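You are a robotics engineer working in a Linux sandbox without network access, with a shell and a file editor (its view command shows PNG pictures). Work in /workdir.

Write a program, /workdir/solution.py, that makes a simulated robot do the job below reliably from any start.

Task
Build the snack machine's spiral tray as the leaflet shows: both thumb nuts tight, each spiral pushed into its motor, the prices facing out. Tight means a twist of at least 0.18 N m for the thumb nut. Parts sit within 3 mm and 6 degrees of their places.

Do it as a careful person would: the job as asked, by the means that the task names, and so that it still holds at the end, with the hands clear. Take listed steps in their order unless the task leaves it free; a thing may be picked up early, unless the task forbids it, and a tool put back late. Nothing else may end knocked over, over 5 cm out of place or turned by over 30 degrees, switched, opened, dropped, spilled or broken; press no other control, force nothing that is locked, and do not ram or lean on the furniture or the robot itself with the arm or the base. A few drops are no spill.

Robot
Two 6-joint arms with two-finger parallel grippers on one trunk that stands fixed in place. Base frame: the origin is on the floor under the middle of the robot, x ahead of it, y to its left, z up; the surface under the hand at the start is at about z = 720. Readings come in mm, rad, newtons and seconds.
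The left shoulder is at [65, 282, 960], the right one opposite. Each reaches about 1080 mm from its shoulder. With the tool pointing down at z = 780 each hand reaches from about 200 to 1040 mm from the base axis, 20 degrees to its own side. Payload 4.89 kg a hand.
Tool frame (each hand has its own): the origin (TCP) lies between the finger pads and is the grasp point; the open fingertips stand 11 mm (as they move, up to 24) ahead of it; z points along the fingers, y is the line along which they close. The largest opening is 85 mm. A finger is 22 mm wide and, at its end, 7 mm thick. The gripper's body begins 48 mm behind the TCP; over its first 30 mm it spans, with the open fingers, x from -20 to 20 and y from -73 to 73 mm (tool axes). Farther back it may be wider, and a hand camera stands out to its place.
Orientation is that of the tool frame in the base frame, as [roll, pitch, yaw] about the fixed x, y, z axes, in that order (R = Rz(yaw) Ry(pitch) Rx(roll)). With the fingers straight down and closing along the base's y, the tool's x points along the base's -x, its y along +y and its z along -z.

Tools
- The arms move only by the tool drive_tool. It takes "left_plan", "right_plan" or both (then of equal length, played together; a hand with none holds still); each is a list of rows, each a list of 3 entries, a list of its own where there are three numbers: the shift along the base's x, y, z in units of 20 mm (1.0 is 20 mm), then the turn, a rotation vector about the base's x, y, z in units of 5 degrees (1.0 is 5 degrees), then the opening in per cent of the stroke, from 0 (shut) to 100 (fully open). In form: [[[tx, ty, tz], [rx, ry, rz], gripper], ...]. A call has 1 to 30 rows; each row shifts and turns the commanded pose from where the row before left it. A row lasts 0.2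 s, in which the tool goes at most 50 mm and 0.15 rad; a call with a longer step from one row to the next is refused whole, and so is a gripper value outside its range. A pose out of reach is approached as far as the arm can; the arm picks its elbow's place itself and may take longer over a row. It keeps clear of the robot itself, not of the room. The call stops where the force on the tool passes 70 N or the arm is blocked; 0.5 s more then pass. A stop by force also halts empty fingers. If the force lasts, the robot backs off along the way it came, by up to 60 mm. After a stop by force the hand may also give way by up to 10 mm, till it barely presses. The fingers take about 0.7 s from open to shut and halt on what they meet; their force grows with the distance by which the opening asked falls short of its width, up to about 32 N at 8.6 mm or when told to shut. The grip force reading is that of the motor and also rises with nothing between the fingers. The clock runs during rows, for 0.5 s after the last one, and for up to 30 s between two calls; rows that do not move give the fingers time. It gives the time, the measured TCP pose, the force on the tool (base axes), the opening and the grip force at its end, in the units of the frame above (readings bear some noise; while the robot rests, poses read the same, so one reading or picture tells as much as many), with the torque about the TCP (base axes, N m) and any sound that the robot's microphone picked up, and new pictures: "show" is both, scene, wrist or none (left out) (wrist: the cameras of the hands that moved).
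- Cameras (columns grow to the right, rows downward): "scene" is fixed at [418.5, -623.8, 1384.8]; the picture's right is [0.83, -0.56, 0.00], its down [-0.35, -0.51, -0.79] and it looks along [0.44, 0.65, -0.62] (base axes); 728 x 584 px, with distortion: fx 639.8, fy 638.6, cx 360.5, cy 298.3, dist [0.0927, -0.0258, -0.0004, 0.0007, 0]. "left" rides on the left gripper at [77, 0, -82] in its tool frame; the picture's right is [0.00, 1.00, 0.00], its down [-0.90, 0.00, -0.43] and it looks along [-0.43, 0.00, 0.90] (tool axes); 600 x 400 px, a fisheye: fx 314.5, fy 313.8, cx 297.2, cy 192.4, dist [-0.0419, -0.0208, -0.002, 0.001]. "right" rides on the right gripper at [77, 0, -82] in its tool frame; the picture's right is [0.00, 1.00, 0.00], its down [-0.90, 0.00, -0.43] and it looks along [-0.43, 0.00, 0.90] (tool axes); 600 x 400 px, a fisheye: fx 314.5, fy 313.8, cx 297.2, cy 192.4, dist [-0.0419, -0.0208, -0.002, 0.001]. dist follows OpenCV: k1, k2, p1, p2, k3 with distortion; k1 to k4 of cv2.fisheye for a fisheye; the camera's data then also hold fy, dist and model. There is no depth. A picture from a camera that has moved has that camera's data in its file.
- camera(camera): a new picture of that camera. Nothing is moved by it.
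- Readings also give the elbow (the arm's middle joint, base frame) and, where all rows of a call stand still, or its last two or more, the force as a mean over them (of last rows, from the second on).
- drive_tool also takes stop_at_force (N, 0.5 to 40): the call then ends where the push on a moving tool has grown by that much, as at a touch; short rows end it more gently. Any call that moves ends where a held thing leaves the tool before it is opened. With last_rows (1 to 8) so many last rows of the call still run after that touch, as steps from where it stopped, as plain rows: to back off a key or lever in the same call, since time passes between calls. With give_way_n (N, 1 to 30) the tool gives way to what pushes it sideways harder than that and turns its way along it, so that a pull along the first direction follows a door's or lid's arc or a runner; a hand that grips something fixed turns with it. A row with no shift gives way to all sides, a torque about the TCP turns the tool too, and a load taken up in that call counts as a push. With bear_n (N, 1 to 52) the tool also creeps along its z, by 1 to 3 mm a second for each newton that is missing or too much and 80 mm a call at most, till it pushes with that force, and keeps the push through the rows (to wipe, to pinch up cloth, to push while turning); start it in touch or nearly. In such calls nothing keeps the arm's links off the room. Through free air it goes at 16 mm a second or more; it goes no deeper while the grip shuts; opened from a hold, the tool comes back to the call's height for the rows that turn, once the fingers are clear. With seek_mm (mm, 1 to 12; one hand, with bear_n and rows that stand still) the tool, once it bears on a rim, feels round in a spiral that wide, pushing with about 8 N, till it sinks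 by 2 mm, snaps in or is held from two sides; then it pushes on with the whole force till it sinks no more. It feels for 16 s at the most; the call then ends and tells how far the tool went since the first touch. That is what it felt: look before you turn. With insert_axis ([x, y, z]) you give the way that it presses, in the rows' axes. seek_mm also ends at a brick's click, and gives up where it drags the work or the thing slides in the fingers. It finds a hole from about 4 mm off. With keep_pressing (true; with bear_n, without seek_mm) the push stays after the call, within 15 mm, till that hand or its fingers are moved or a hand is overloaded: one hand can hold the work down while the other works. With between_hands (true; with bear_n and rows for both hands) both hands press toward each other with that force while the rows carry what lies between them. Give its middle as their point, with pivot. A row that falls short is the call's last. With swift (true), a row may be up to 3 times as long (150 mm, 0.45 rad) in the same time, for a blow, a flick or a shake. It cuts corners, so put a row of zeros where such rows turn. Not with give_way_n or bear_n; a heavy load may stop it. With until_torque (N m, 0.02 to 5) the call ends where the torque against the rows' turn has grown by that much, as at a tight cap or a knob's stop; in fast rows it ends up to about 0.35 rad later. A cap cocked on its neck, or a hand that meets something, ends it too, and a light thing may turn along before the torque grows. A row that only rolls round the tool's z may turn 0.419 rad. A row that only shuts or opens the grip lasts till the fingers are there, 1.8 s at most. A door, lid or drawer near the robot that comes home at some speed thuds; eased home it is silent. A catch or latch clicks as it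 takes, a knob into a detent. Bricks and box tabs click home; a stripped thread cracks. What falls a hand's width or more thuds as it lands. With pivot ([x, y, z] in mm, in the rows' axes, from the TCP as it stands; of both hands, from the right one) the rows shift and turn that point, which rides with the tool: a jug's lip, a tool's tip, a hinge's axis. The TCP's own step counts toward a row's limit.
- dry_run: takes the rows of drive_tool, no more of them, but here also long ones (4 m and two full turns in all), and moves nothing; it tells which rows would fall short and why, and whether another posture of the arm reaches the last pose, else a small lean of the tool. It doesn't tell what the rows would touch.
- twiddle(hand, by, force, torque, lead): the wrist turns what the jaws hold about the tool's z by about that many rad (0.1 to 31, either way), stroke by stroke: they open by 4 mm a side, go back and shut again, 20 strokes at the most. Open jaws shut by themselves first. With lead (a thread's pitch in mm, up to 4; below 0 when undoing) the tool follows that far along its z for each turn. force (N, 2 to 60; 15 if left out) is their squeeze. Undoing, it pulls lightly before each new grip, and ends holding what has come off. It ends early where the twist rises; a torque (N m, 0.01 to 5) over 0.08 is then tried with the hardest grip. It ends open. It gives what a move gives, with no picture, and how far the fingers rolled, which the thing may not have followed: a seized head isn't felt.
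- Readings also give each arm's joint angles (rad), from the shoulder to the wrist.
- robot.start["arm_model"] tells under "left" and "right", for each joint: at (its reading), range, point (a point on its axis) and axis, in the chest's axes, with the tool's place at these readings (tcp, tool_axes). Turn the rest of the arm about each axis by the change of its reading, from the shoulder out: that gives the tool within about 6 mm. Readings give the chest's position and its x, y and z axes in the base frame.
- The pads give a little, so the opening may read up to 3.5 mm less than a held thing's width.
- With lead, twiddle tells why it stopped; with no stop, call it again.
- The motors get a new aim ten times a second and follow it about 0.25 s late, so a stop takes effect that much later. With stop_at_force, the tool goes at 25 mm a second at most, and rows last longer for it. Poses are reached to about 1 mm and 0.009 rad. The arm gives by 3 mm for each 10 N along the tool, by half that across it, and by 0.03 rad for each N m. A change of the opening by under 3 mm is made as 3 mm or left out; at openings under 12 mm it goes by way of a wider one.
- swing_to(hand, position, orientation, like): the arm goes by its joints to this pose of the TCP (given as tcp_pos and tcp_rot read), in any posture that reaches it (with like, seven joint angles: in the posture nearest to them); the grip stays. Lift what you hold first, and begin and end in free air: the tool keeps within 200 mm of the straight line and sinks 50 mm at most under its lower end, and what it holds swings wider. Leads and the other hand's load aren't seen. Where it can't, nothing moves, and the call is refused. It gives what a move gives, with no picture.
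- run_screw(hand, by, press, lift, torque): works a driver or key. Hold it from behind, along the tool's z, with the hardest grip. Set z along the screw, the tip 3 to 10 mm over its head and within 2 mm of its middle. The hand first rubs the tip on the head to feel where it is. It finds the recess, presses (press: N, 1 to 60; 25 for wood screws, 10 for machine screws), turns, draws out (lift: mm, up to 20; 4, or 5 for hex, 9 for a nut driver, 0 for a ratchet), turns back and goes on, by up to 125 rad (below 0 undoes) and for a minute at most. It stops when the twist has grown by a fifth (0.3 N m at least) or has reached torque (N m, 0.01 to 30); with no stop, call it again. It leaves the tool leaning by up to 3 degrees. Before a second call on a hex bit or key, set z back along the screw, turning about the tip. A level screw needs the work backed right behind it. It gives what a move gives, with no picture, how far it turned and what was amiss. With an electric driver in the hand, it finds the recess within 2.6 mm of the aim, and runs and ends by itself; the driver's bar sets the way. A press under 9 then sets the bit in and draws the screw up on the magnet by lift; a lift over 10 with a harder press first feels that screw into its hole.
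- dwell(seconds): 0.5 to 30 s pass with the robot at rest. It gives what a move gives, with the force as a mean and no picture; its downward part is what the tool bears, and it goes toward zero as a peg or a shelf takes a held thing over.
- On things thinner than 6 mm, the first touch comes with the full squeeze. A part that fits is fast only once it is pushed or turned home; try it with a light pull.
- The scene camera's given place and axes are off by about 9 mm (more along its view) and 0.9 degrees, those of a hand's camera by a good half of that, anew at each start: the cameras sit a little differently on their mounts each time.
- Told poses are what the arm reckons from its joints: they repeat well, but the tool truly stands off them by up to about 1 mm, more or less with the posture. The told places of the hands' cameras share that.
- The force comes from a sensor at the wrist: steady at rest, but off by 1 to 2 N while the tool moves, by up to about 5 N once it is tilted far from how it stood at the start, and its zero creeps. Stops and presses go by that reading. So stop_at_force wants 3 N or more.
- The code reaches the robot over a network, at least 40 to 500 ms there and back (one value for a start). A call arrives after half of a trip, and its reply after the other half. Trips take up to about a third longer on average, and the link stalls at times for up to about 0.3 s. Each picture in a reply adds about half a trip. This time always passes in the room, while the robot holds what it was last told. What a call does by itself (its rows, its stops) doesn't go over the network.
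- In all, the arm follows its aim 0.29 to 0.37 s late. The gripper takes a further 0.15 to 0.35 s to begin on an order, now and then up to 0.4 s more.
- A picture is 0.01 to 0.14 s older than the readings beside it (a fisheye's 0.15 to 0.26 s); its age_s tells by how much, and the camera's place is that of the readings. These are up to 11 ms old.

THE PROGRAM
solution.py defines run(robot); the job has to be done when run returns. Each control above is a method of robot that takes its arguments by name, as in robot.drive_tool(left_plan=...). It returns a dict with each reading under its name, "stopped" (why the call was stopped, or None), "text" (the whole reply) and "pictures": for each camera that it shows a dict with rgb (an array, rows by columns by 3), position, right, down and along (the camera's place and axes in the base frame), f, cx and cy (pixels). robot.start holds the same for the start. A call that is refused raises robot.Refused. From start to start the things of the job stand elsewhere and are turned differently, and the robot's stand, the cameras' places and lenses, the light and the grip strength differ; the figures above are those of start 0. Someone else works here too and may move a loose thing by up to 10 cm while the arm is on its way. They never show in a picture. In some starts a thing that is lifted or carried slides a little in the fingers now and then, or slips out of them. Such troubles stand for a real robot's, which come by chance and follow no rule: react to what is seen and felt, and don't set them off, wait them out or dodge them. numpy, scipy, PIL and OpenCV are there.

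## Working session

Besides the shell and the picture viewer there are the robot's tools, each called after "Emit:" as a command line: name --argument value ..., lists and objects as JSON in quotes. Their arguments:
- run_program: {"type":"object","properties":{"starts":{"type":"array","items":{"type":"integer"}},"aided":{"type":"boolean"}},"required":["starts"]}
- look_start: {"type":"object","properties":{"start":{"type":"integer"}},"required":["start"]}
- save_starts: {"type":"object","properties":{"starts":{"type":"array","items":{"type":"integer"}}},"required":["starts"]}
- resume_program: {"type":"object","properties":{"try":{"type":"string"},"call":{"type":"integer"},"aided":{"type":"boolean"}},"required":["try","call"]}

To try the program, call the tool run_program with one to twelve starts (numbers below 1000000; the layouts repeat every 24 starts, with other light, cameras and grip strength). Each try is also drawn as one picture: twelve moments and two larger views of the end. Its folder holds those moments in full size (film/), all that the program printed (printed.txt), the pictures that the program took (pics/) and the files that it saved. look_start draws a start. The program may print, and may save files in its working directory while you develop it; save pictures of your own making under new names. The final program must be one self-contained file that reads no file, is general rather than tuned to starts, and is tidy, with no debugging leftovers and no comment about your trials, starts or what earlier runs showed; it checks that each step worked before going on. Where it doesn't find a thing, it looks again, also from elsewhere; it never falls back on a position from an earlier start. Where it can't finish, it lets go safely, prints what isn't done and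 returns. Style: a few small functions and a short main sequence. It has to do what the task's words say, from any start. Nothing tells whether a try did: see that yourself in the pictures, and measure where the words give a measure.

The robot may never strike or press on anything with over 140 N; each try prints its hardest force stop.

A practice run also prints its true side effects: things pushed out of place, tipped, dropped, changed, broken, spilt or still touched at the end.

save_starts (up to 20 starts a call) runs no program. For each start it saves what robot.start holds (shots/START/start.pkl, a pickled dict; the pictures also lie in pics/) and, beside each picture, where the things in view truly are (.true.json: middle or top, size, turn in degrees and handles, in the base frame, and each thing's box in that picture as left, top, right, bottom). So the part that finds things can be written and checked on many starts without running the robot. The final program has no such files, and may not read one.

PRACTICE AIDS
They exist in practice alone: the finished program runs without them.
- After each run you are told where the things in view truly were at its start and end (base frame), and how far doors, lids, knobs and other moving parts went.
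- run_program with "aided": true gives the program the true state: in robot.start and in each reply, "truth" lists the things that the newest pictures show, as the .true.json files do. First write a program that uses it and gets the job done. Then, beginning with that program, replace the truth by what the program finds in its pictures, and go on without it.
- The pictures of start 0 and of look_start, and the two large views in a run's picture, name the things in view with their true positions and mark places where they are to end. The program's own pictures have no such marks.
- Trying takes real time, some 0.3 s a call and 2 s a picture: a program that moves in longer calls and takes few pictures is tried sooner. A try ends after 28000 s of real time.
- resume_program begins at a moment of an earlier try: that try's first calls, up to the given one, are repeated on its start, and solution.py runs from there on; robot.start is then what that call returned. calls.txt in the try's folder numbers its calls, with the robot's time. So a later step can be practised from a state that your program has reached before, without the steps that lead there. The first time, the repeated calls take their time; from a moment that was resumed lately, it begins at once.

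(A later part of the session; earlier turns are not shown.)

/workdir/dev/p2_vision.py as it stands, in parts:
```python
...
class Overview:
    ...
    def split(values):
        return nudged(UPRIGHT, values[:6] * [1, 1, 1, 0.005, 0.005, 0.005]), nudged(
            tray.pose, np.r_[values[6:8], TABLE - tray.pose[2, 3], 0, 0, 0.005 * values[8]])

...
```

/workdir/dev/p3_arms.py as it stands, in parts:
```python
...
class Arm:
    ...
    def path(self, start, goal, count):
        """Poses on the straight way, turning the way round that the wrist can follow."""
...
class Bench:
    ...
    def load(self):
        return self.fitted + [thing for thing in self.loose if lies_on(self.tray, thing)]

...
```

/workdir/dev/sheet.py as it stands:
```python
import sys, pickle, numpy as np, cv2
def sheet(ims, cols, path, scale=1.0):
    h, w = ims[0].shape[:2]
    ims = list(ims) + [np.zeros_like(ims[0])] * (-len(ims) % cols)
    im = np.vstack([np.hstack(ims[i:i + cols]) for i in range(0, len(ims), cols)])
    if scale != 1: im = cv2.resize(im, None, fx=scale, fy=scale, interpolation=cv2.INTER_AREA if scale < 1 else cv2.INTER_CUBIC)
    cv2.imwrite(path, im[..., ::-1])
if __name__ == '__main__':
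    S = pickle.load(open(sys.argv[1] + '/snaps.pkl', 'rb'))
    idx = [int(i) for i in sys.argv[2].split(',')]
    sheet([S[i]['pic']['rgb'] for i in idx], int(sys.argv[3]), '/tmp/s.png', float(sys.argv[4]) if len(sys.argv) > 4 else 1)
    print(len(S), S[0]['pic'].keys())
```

```bash
cd /workdir; cat runs/019_start0/printed.txt | grep -v 'settle\| tray \|above' | cut -c1-150 | awk '/^   (back )?x /{gsub(/gap 50.0/,""); gsub(/ +/," "); printf "%s;", $0; next} {print}' | head -56
```

```text
1081 c430 p0 read  taken 
1081 c431 p0 read  taken 
1095 c436 p2 examine (spiral[627.6 500.4 751.4] y-96.4 up-0.98, 0.50) moved [ 0.1  0.   0.8 -0.1 -4.2 -0.1]
1095 c436 p2 ### grasp 63.5 0 toolz [  0.   0. -10.] clear 1.3106025253594562 True True
1110 c441 p3 feel [ -0.   -0.  -37.5] left 0.3 F [-0.2  0.   0.4] M [ 1. -5.  0.] gap 58.8 
1112 c442 p3 jaws gap 50.0 F [-0.6 -0.1  0.5] 
1119 c445 p4 inhand 0.70 [ 0.   0.2 -1.6 -8.7  0.9  0.7] gap 50.0
1122 c447 p5 inhand 0.61 [  0.8  -0.2  -3.4 -16.9  -1.9   0.5] gap 50.0
1130 c453 p5 feel [-0.  -0.  -8.8] left 5.5 F [-0.1 -0.2  0.5] M [ 2. -2. -1.] gap 50.0 
1132 c455 p6 inhand 0.60 [  0.7  -0.8  -3.4 -22.4  -1.7   0.8] gap 50.0
1135 c456 p6 feel [10.   0.2 -0. ] left 0.1 F [-0.4  0.  -0.8] M [-5. -6. -2.] gap 50.0 
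 x -6.5 F [-0.4 0.3 -1.7] ; x -5.2 F [-0.3 -0.3 -0.8] ; x -5.2 F [-0.3 -0.6 -0.6] ; x -3.7 F [-0.3 0. -0.9] ; x -3.2 F [-0.3 -0.2 -0.4] ; x -1.8 F [-0.3 0.2 -0.4] ; x -1.8 F [-0.7 -0.1 -0.5] ; x -0.9 F [-0.2 0. -0.4] ; x -0.7 F [-4.3 -0.7 0.3] ; x -0.7 F [-4.2 -0.4 0.1] ; x -0.6 F [-6.2 0.5 -0.4] ; x -0.4 F [-7. -0.8 -0.5] ; x 0.2 F [-7.9 0.6 0.6] ; x 0.7 F [-10.4 0.9 2.5] ; x 1.2 F [-13.3 0.1 3.1] ;1157 c472 p7 inhand 0.65 [  0.9  -0.3   3.2 -14.2   3.2   0.7] gap 50.0
 back x 1.2 F [-7.8 -0.8 1.7]; back x 1.1 F [-6.6 0.7 1.1]; back x 1.0 F [-4.5 -0.8 0.6]; back x 0.9 F [-1.3 -0.3 -0.6]; back x 0.1 F [-0.3 -0.5 -0.8]; back x -1.4 F [-0.6 0.3 -0.1];1169 c479 p7 feel [ 8.   0.2 -0. ] left 5.4 F [-0.6 -0.1 -0.1] M [ -2. -12.  -2.] gap 50.0 
1178 c485 p9 examine (spiral[693.8 248.4 750.9] y1.3 up-1.00, 0.48) moved [-1.2 -1.2  0.2 -7.6 -0.2  0.1]
1178 c485 p9 ### result [-1.2 -1.2  0.2 -7.6 -0.   0.1] hub [ 76.3 111.5  31.2]
1187 c489 p11 examine (spiral[707.4 490.9 750.6] y-96.3 up-0.97, 0.45) moved [ 0.7 -0.2 -0.3 -0.  -7.3 -0.1]
1187 c489 p11 ### grasp 66 15 toolz [ 2.7  0.1 -9.6] clear 0.0 True True
1205 c497 p12 feel [ -0.   -0.  -36.9] left 0.2 F [-0.1 -0.1  0.7] M [ 4. -2. -2.] gap 59.1 
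1208 c498 p12 jaws gap 50.0 F [-0.2 -0.3  0.8] 
1215 c501 p13 inhand 0.62 [ -5.1   1.7   2.7 -10.2   1.4  -0.8] gap 50.0
1217 c503 p14 inhand 0.61 [-2.7  0.5  0.2 -6.7 -0.1 -0.2] gap 50.0
1226 c509 p14 feel [-0.  -0.  -9.1] left 4.4 F [-0.6 -0.3  0.7] M [  2. -11.   2.] gap 50.0 
1227 c511 p15 inhand 0.65 [-0.5 -0.4  1.3 -2.1  0.7  0.8] gap 50.0
1231 c512 p15 feel [10.   0.3 -0. ] left -0.0 F [-0.8 -0.1 -1.7] M [  0. -11.   1.] gap 50.0 
 x -6.6 F [-0.8 -0.5 -1.2] ; x -5.7 F [-1.1 -1. -2.1] ; x -5.3 F [-0.4 -0.5 -1.1] ; x -4.1 F [-0.4 -0.6 -1.1] ; x -4.1 F [-0.8 -0.3 -0.8] ; x -2.6 F [-1.3 -0.8 -1.8] ; x -1.7 F [-1. -0.6 -1. ] ; x -1.5 F [-1.2 -0.5 -1. ] ; x -0.6 F [-1.4 0.3 -2.1] ; x -0.4 F [-4.2 0.8 -1.4] ; x -0.3 F [-6. -0.3 -0.5] ; x -0.1 F [-8.7 -0.7 -1.1] ; x 0.2 F [-8.5 -0.5 -1.2] ; x 1.3 F [-9.3 -0.6 1.1] ; x 1.7 F [-11.3 1.1 1.4] ; x 1.8 F [-12.2 1. 1.3] ;1254 c529 p16 inhand 0.56 [-6.3  2.6  6.5  3.3  2.8 -1.5] gap 50.0
1264 c535 p18 examine (spiral[696.1 173.6 750.6] y1.5 up-0.99, 0.47) moved [-1.1 -1.1 -0.2 -6.5 -0.2  0.3]
1264 c535 p18 ### result [-1.1 -1.1 -0.2 -6.5 -0.1  0.3] hub [76.4 36.8 30.9]
1274 c539 p20 examine (spiral[786.7 481.4 750.2] y-96.2 up-0.97, 0.46) moved [-0.1 -0.7 -0.7 -0.  -5.5  0.3]
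1274 c539 p20 ### grasp 66 28 toolz [ 4.8  0.1 -8.8] clear 0.0 True True
1288 c544 p21 feel [ -0.  -0. -37.] left -0.1 F [ 0.3 -0.5  1. ] M [11.  1. -7.] gap 59.1 
1291 c545 p21 jaws gap 50.0 F [ 0.3 -0.6  1.1] 
1298 c548 p22 inhand 0.68 [-0.   0.6  0.6  5.4 -0.2 -0.3] gap 50.0
1300 c550 p23 inhand 0.67 [ 0.1  0.8 -0.1 -4.2 -1.1 -0.3] gap 50.0
1309 c556 p23 feel [-0.  -0.  -9.5] left 4.4 F [-0.2 -0.6  0.6] M [ -4. -11.   2.] gap 50.0 
1310 c558 p24 inhand 0.65 [-0.4  0.6  1.4 -6.6 -0.5  0. ] gap 50.0
1314 c559 p24 feel [10.   0.2 -0. ] left 0.4 F [-2.2 -2.1 -1.9] M [ -1. -21.   4.] gap 50.0 
 x -6.1 F [-1.4 -2.4 -1.4] ; x -5.9 F [-2.4 -3.5 -1.1] ; x -4.5 F [-1.3 -2.6 -1.6] ; x -4.5 F [-1.3 -2.5 -1.4] ; x -3.2 F [-1.4 -2.2 -1.3] ; x -3.2 F [-1.3 -2.1 -1.6] ; x -1.9 F [-1.9 -2. -2.7] ; x -0.8 F [-2.6 -1.9 -1. ] ; x -0.8 F [-2.5 -1.9 -0.9] ; x -0.7 F [-5.7 -1.6 -0.3] ; x -0.6 F [-8.3 0.5 0.1] ; x -0.5 F [-9.6 -1.2 0.1] ; x -0.1 F [-11.6 0.5 0.4] ; x 1.0 F [-11.5 -1.7 0.4] ; x 1.5 F [-11.6 0.6 0.6] ; x 1.4 F [-13.9 -1.7 0.7] ;1337 c576 p25 inhand 0.58 [-2.1  2.6  0.6 -9.9 -1.  -1.3] gap 50.0
1354 c582 p27 examine (spiral[698.2 100.  750.9] y0.8 up-0.99, 0.40) moved [-1.3  0.3 -0.  -4.9 -0.2 -0.4]
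1354 c582 p27 ### result [-1.2  0.4 -0.  -4.9 -0.1 -0.4] hub [ 76.2 -37.7  31.1]
1364 c586 p29 examine (spiral[865.9 472.3 749.8] y-95.9 up-0.98, 0.45) moved [ 0.3 -0.6 -1.2 -0.  -5.8  0.2]
1364 c586 p29 ### grasp 59.5 0 toolz [  0.1  -0.  -10. ] clear 3.9999999999998437 True True
1379 c591 p30 feel [ -0.   -0.  -36.8] left 0.1 F [-0.7 -0.2 -0.5] M [  1. -10.   0.] gap 59.1 
1381 c592 p30 jaws gap 50.0 F [ 0.  -0.4 -0.1] 
1388 c595 p31 inhand 0.67 [ -0.6   1.1   0.3 -12.9   0.6  -0.4] gap 50.0
1390 c597 p32 inhand 0.63 [ 0.5  0.5 -0.5 -8.5 -0.9 -0.1] gap 50.0
1394 c599 p32 feel [-0.  -0.  -9.5] left 4.3 F [-0.6  0.   1.3] M [ 0. -6.  0.] gap 50.0 
1395 c601 p33 inhand 0.62 [ -0.1   0.6  -0.1 -12.2  -0.9  -0.4] gap 50.0
1399 c602 p33 feel [10.   0.3 -0. ] left 0.4 F [-0.9  0.2 -0.8] M [ -4. -14.  -2.] gap 50.0 
 x -7.0 F [-0.5 0. -1.3] ; x -5.5 F [-0.5 0.1 -1.1] ; x -5.5 F [-0.4 0.3 -0.8] ; x -3.7 F [-1. -0.2 -1.2] ; x -3.2 F [-0.9 -0.3 -1.1] ; x -3.2 F [-0.9 0.3 -1.1] ; x -2.1 F [-0.8 -0.2 -0.6] ; x -1.2 F [-0.3 -0.3 -1.2] ; x -0.8 F [-1.4 -0.1 -0.8] ; x -0.6 F [-4.1 -0.2 -1.3] ; x -0.5 F [-7.5 0.8 0.9] ; x -0.4 F [-9.3 -0.4 1.3] ; x 0.0 F [-10.4 1.1 0.1] ; x 0.4 F [-10.9 1.5 1.8] ; x 0.9 F [-11.5 1.8 1.9] ; x 1.2 F [-12.5 -0.2 2.4] ;1423 c619 p34 inhand 0.63 [-0.5  0.8  4.2 -7.3  2.7 -0.6] gap 50.0
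1436 c625 p36 examine (spiral[699.8  24.6 750.8] y1.2 up-1.00, 0.46) moved [-0.9 -0.1  0.7 -6.8 -0.9 -0.1]
1436 c625 p36 ### result [-0.9 -0.1  0.7 -6.8 -0.7 -0.1] hub [  76.6 -112.6   32.6]
[(None, None), (None, None), (None, None), (None, None), (None, None), (None, None), (None, None), (None, None), (None, None)]
```

```bash
cd /workdir; python - <<'E'
import sys,glob,cv2,os
sys.path.insert(0,'dev')
from sheet import sheet
F=sorted((f for f in glob.glob('runs/019_start0/pics/*left.png') if not os.path.basename(f).startswith('000')),key=lambda f:int(os.path.basename(f).split('_')[0]))[-36:]
ims=[]
for p in (4,8,9,13,17,18,22,26,27,31,35,36):
    im=cv2.resize(cv2.imread(F[p-1])[...,::-1].copy(),None,fx=.62,fy=.62,interpolation=cv2.INTER_AREA); cv2.putText(im,str(p),(5,25),0,.8,(255,255,0),2); ims.append(im)
sheet(ims,3,'/tmp/s.png')
E
```

```text
(no output)
```

View /tmp/s.png

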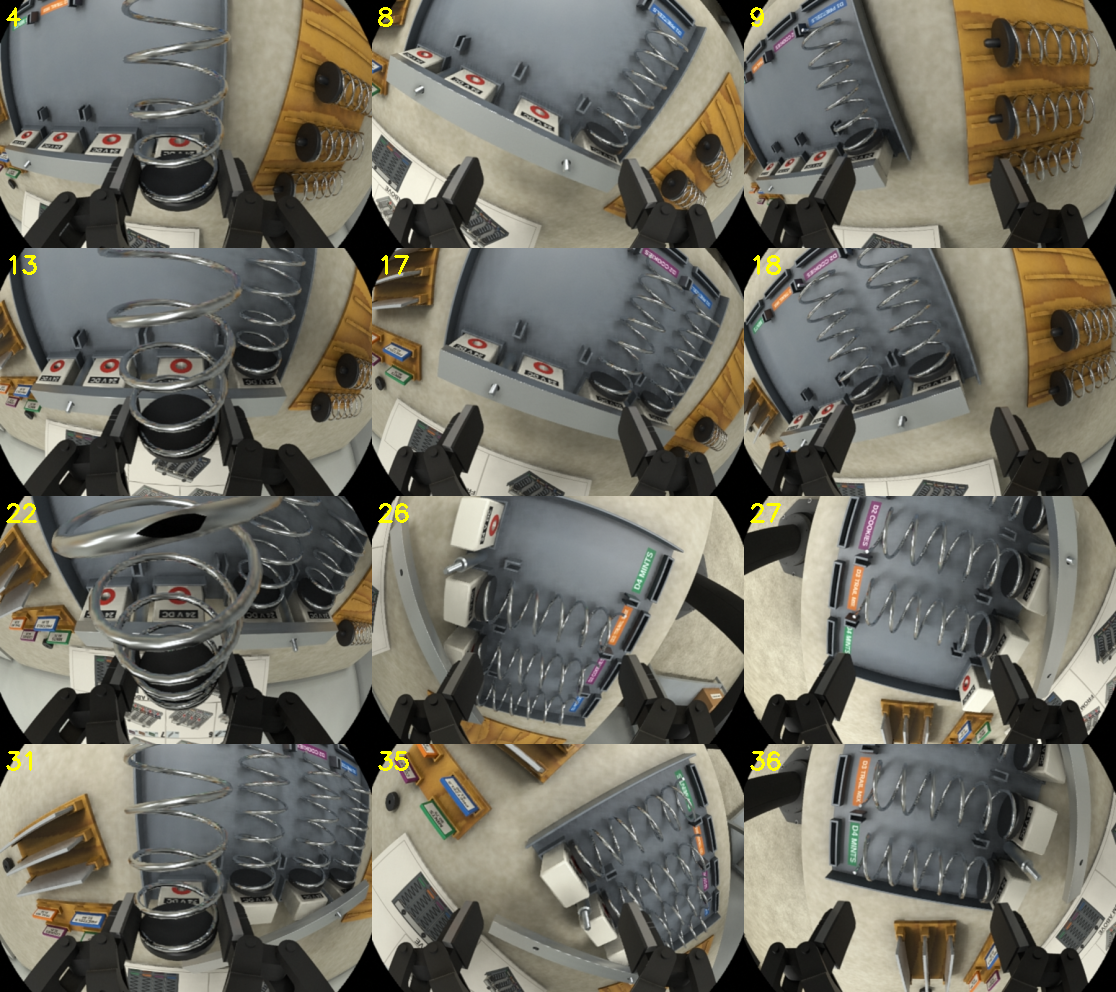

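```bash
cd /workdir; python - <<'E'
import json,glob
f=sorted(glob.glob('shots/0/pics/*.true.json'))
J=json.load(open([x for x in f if 'scene' in x][0]))
L=J if isinstance(J,list) else J.get('things',J)
seen=set()
for t in L:
    if t['name'] not in seen: seen.add(t['name']); print(t)
import cv2
im=cv2.imread('runs/019_start0/film.png'); print(im.shape)
h=im.shape[0]; cv2.imwrite('/tmp/s.png',im[int(h*.55):])
E
```

```text
{'name': 'spiral tray', 'centre': [815.0, 136.0, 763.0], 'size': [312.0, 231.0, 86.0], 'yaw': -89.0, 'tilt': 0, 'foot_top_z': [720.0, 806.0], 'box': [204, 214, 411, 376]}
{'name': 'spiral motor', 'centre': [745.0, -340.0, 748.0], 'size': [46.0, 28.0, 56.0], 'yaw': 26.0, 'tilt': 0, 'foot_top_z': [720.0, 776.0], 'box': [434, 479, 477, 550]}
{'name': 'clamp bar', 'centre': [604.0, 184.0, 726.0], 'size': [270.0, 30.0, 12.0], 'yaw': -72.0, 'tilt': 0, 'foot_top_z': [720.0, 732.0], 'box': [105, 283, 234, 368]}
{'name': 'wire spiral', 'centre': [627.0, 492.0, 750.0], 'size': [51.0, 167.0, 50.0], 'yaw': 173.0, 'tilt': 0, 'foot_top_z': [725.0, 776.0], 'box': [92, 193, 127, 249]}
{'name': 'lane divider', 'centre': [710.0, -158.0, 754.0], 'size': [4.0, 144.0, 52.0], 'yaw': 15.0, 'tilt': 0, 'foot_top_z': [728.0, 780.0], 'box': [300, 377, 386, 457]}
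{'name': 'blue price tag', 'centre': [843.0, -103.0, 744.0], 'size': [52.0, 5.0, 32.0], 'yaw': -86.0, 'tilt': 0, 'foot_top_z': [728.0, 760.0], 'box': [386, 342, 412, 375]}
{'name': 'purple price tag', 'centre': [889.0, -191.0, 744.0], 'size': [52.0, 5.0, 32.0], 'yaw': -86.0, 'tilt': 0, 'foot_top_z': [728.0, 760.0], 'box': [449, 365, 479, 400]}
{'name': 'orange price tag', 'centre': [849.0, -193.0, 744.0], 'size': [52.0, 5.0, 32.0], 'yaw': -86.0, 'tilt': 0, 'foot_top_z': [728.0, 760.0], 'box': [428, 377, 458, 414]}
(1000, 1280, 3)
```

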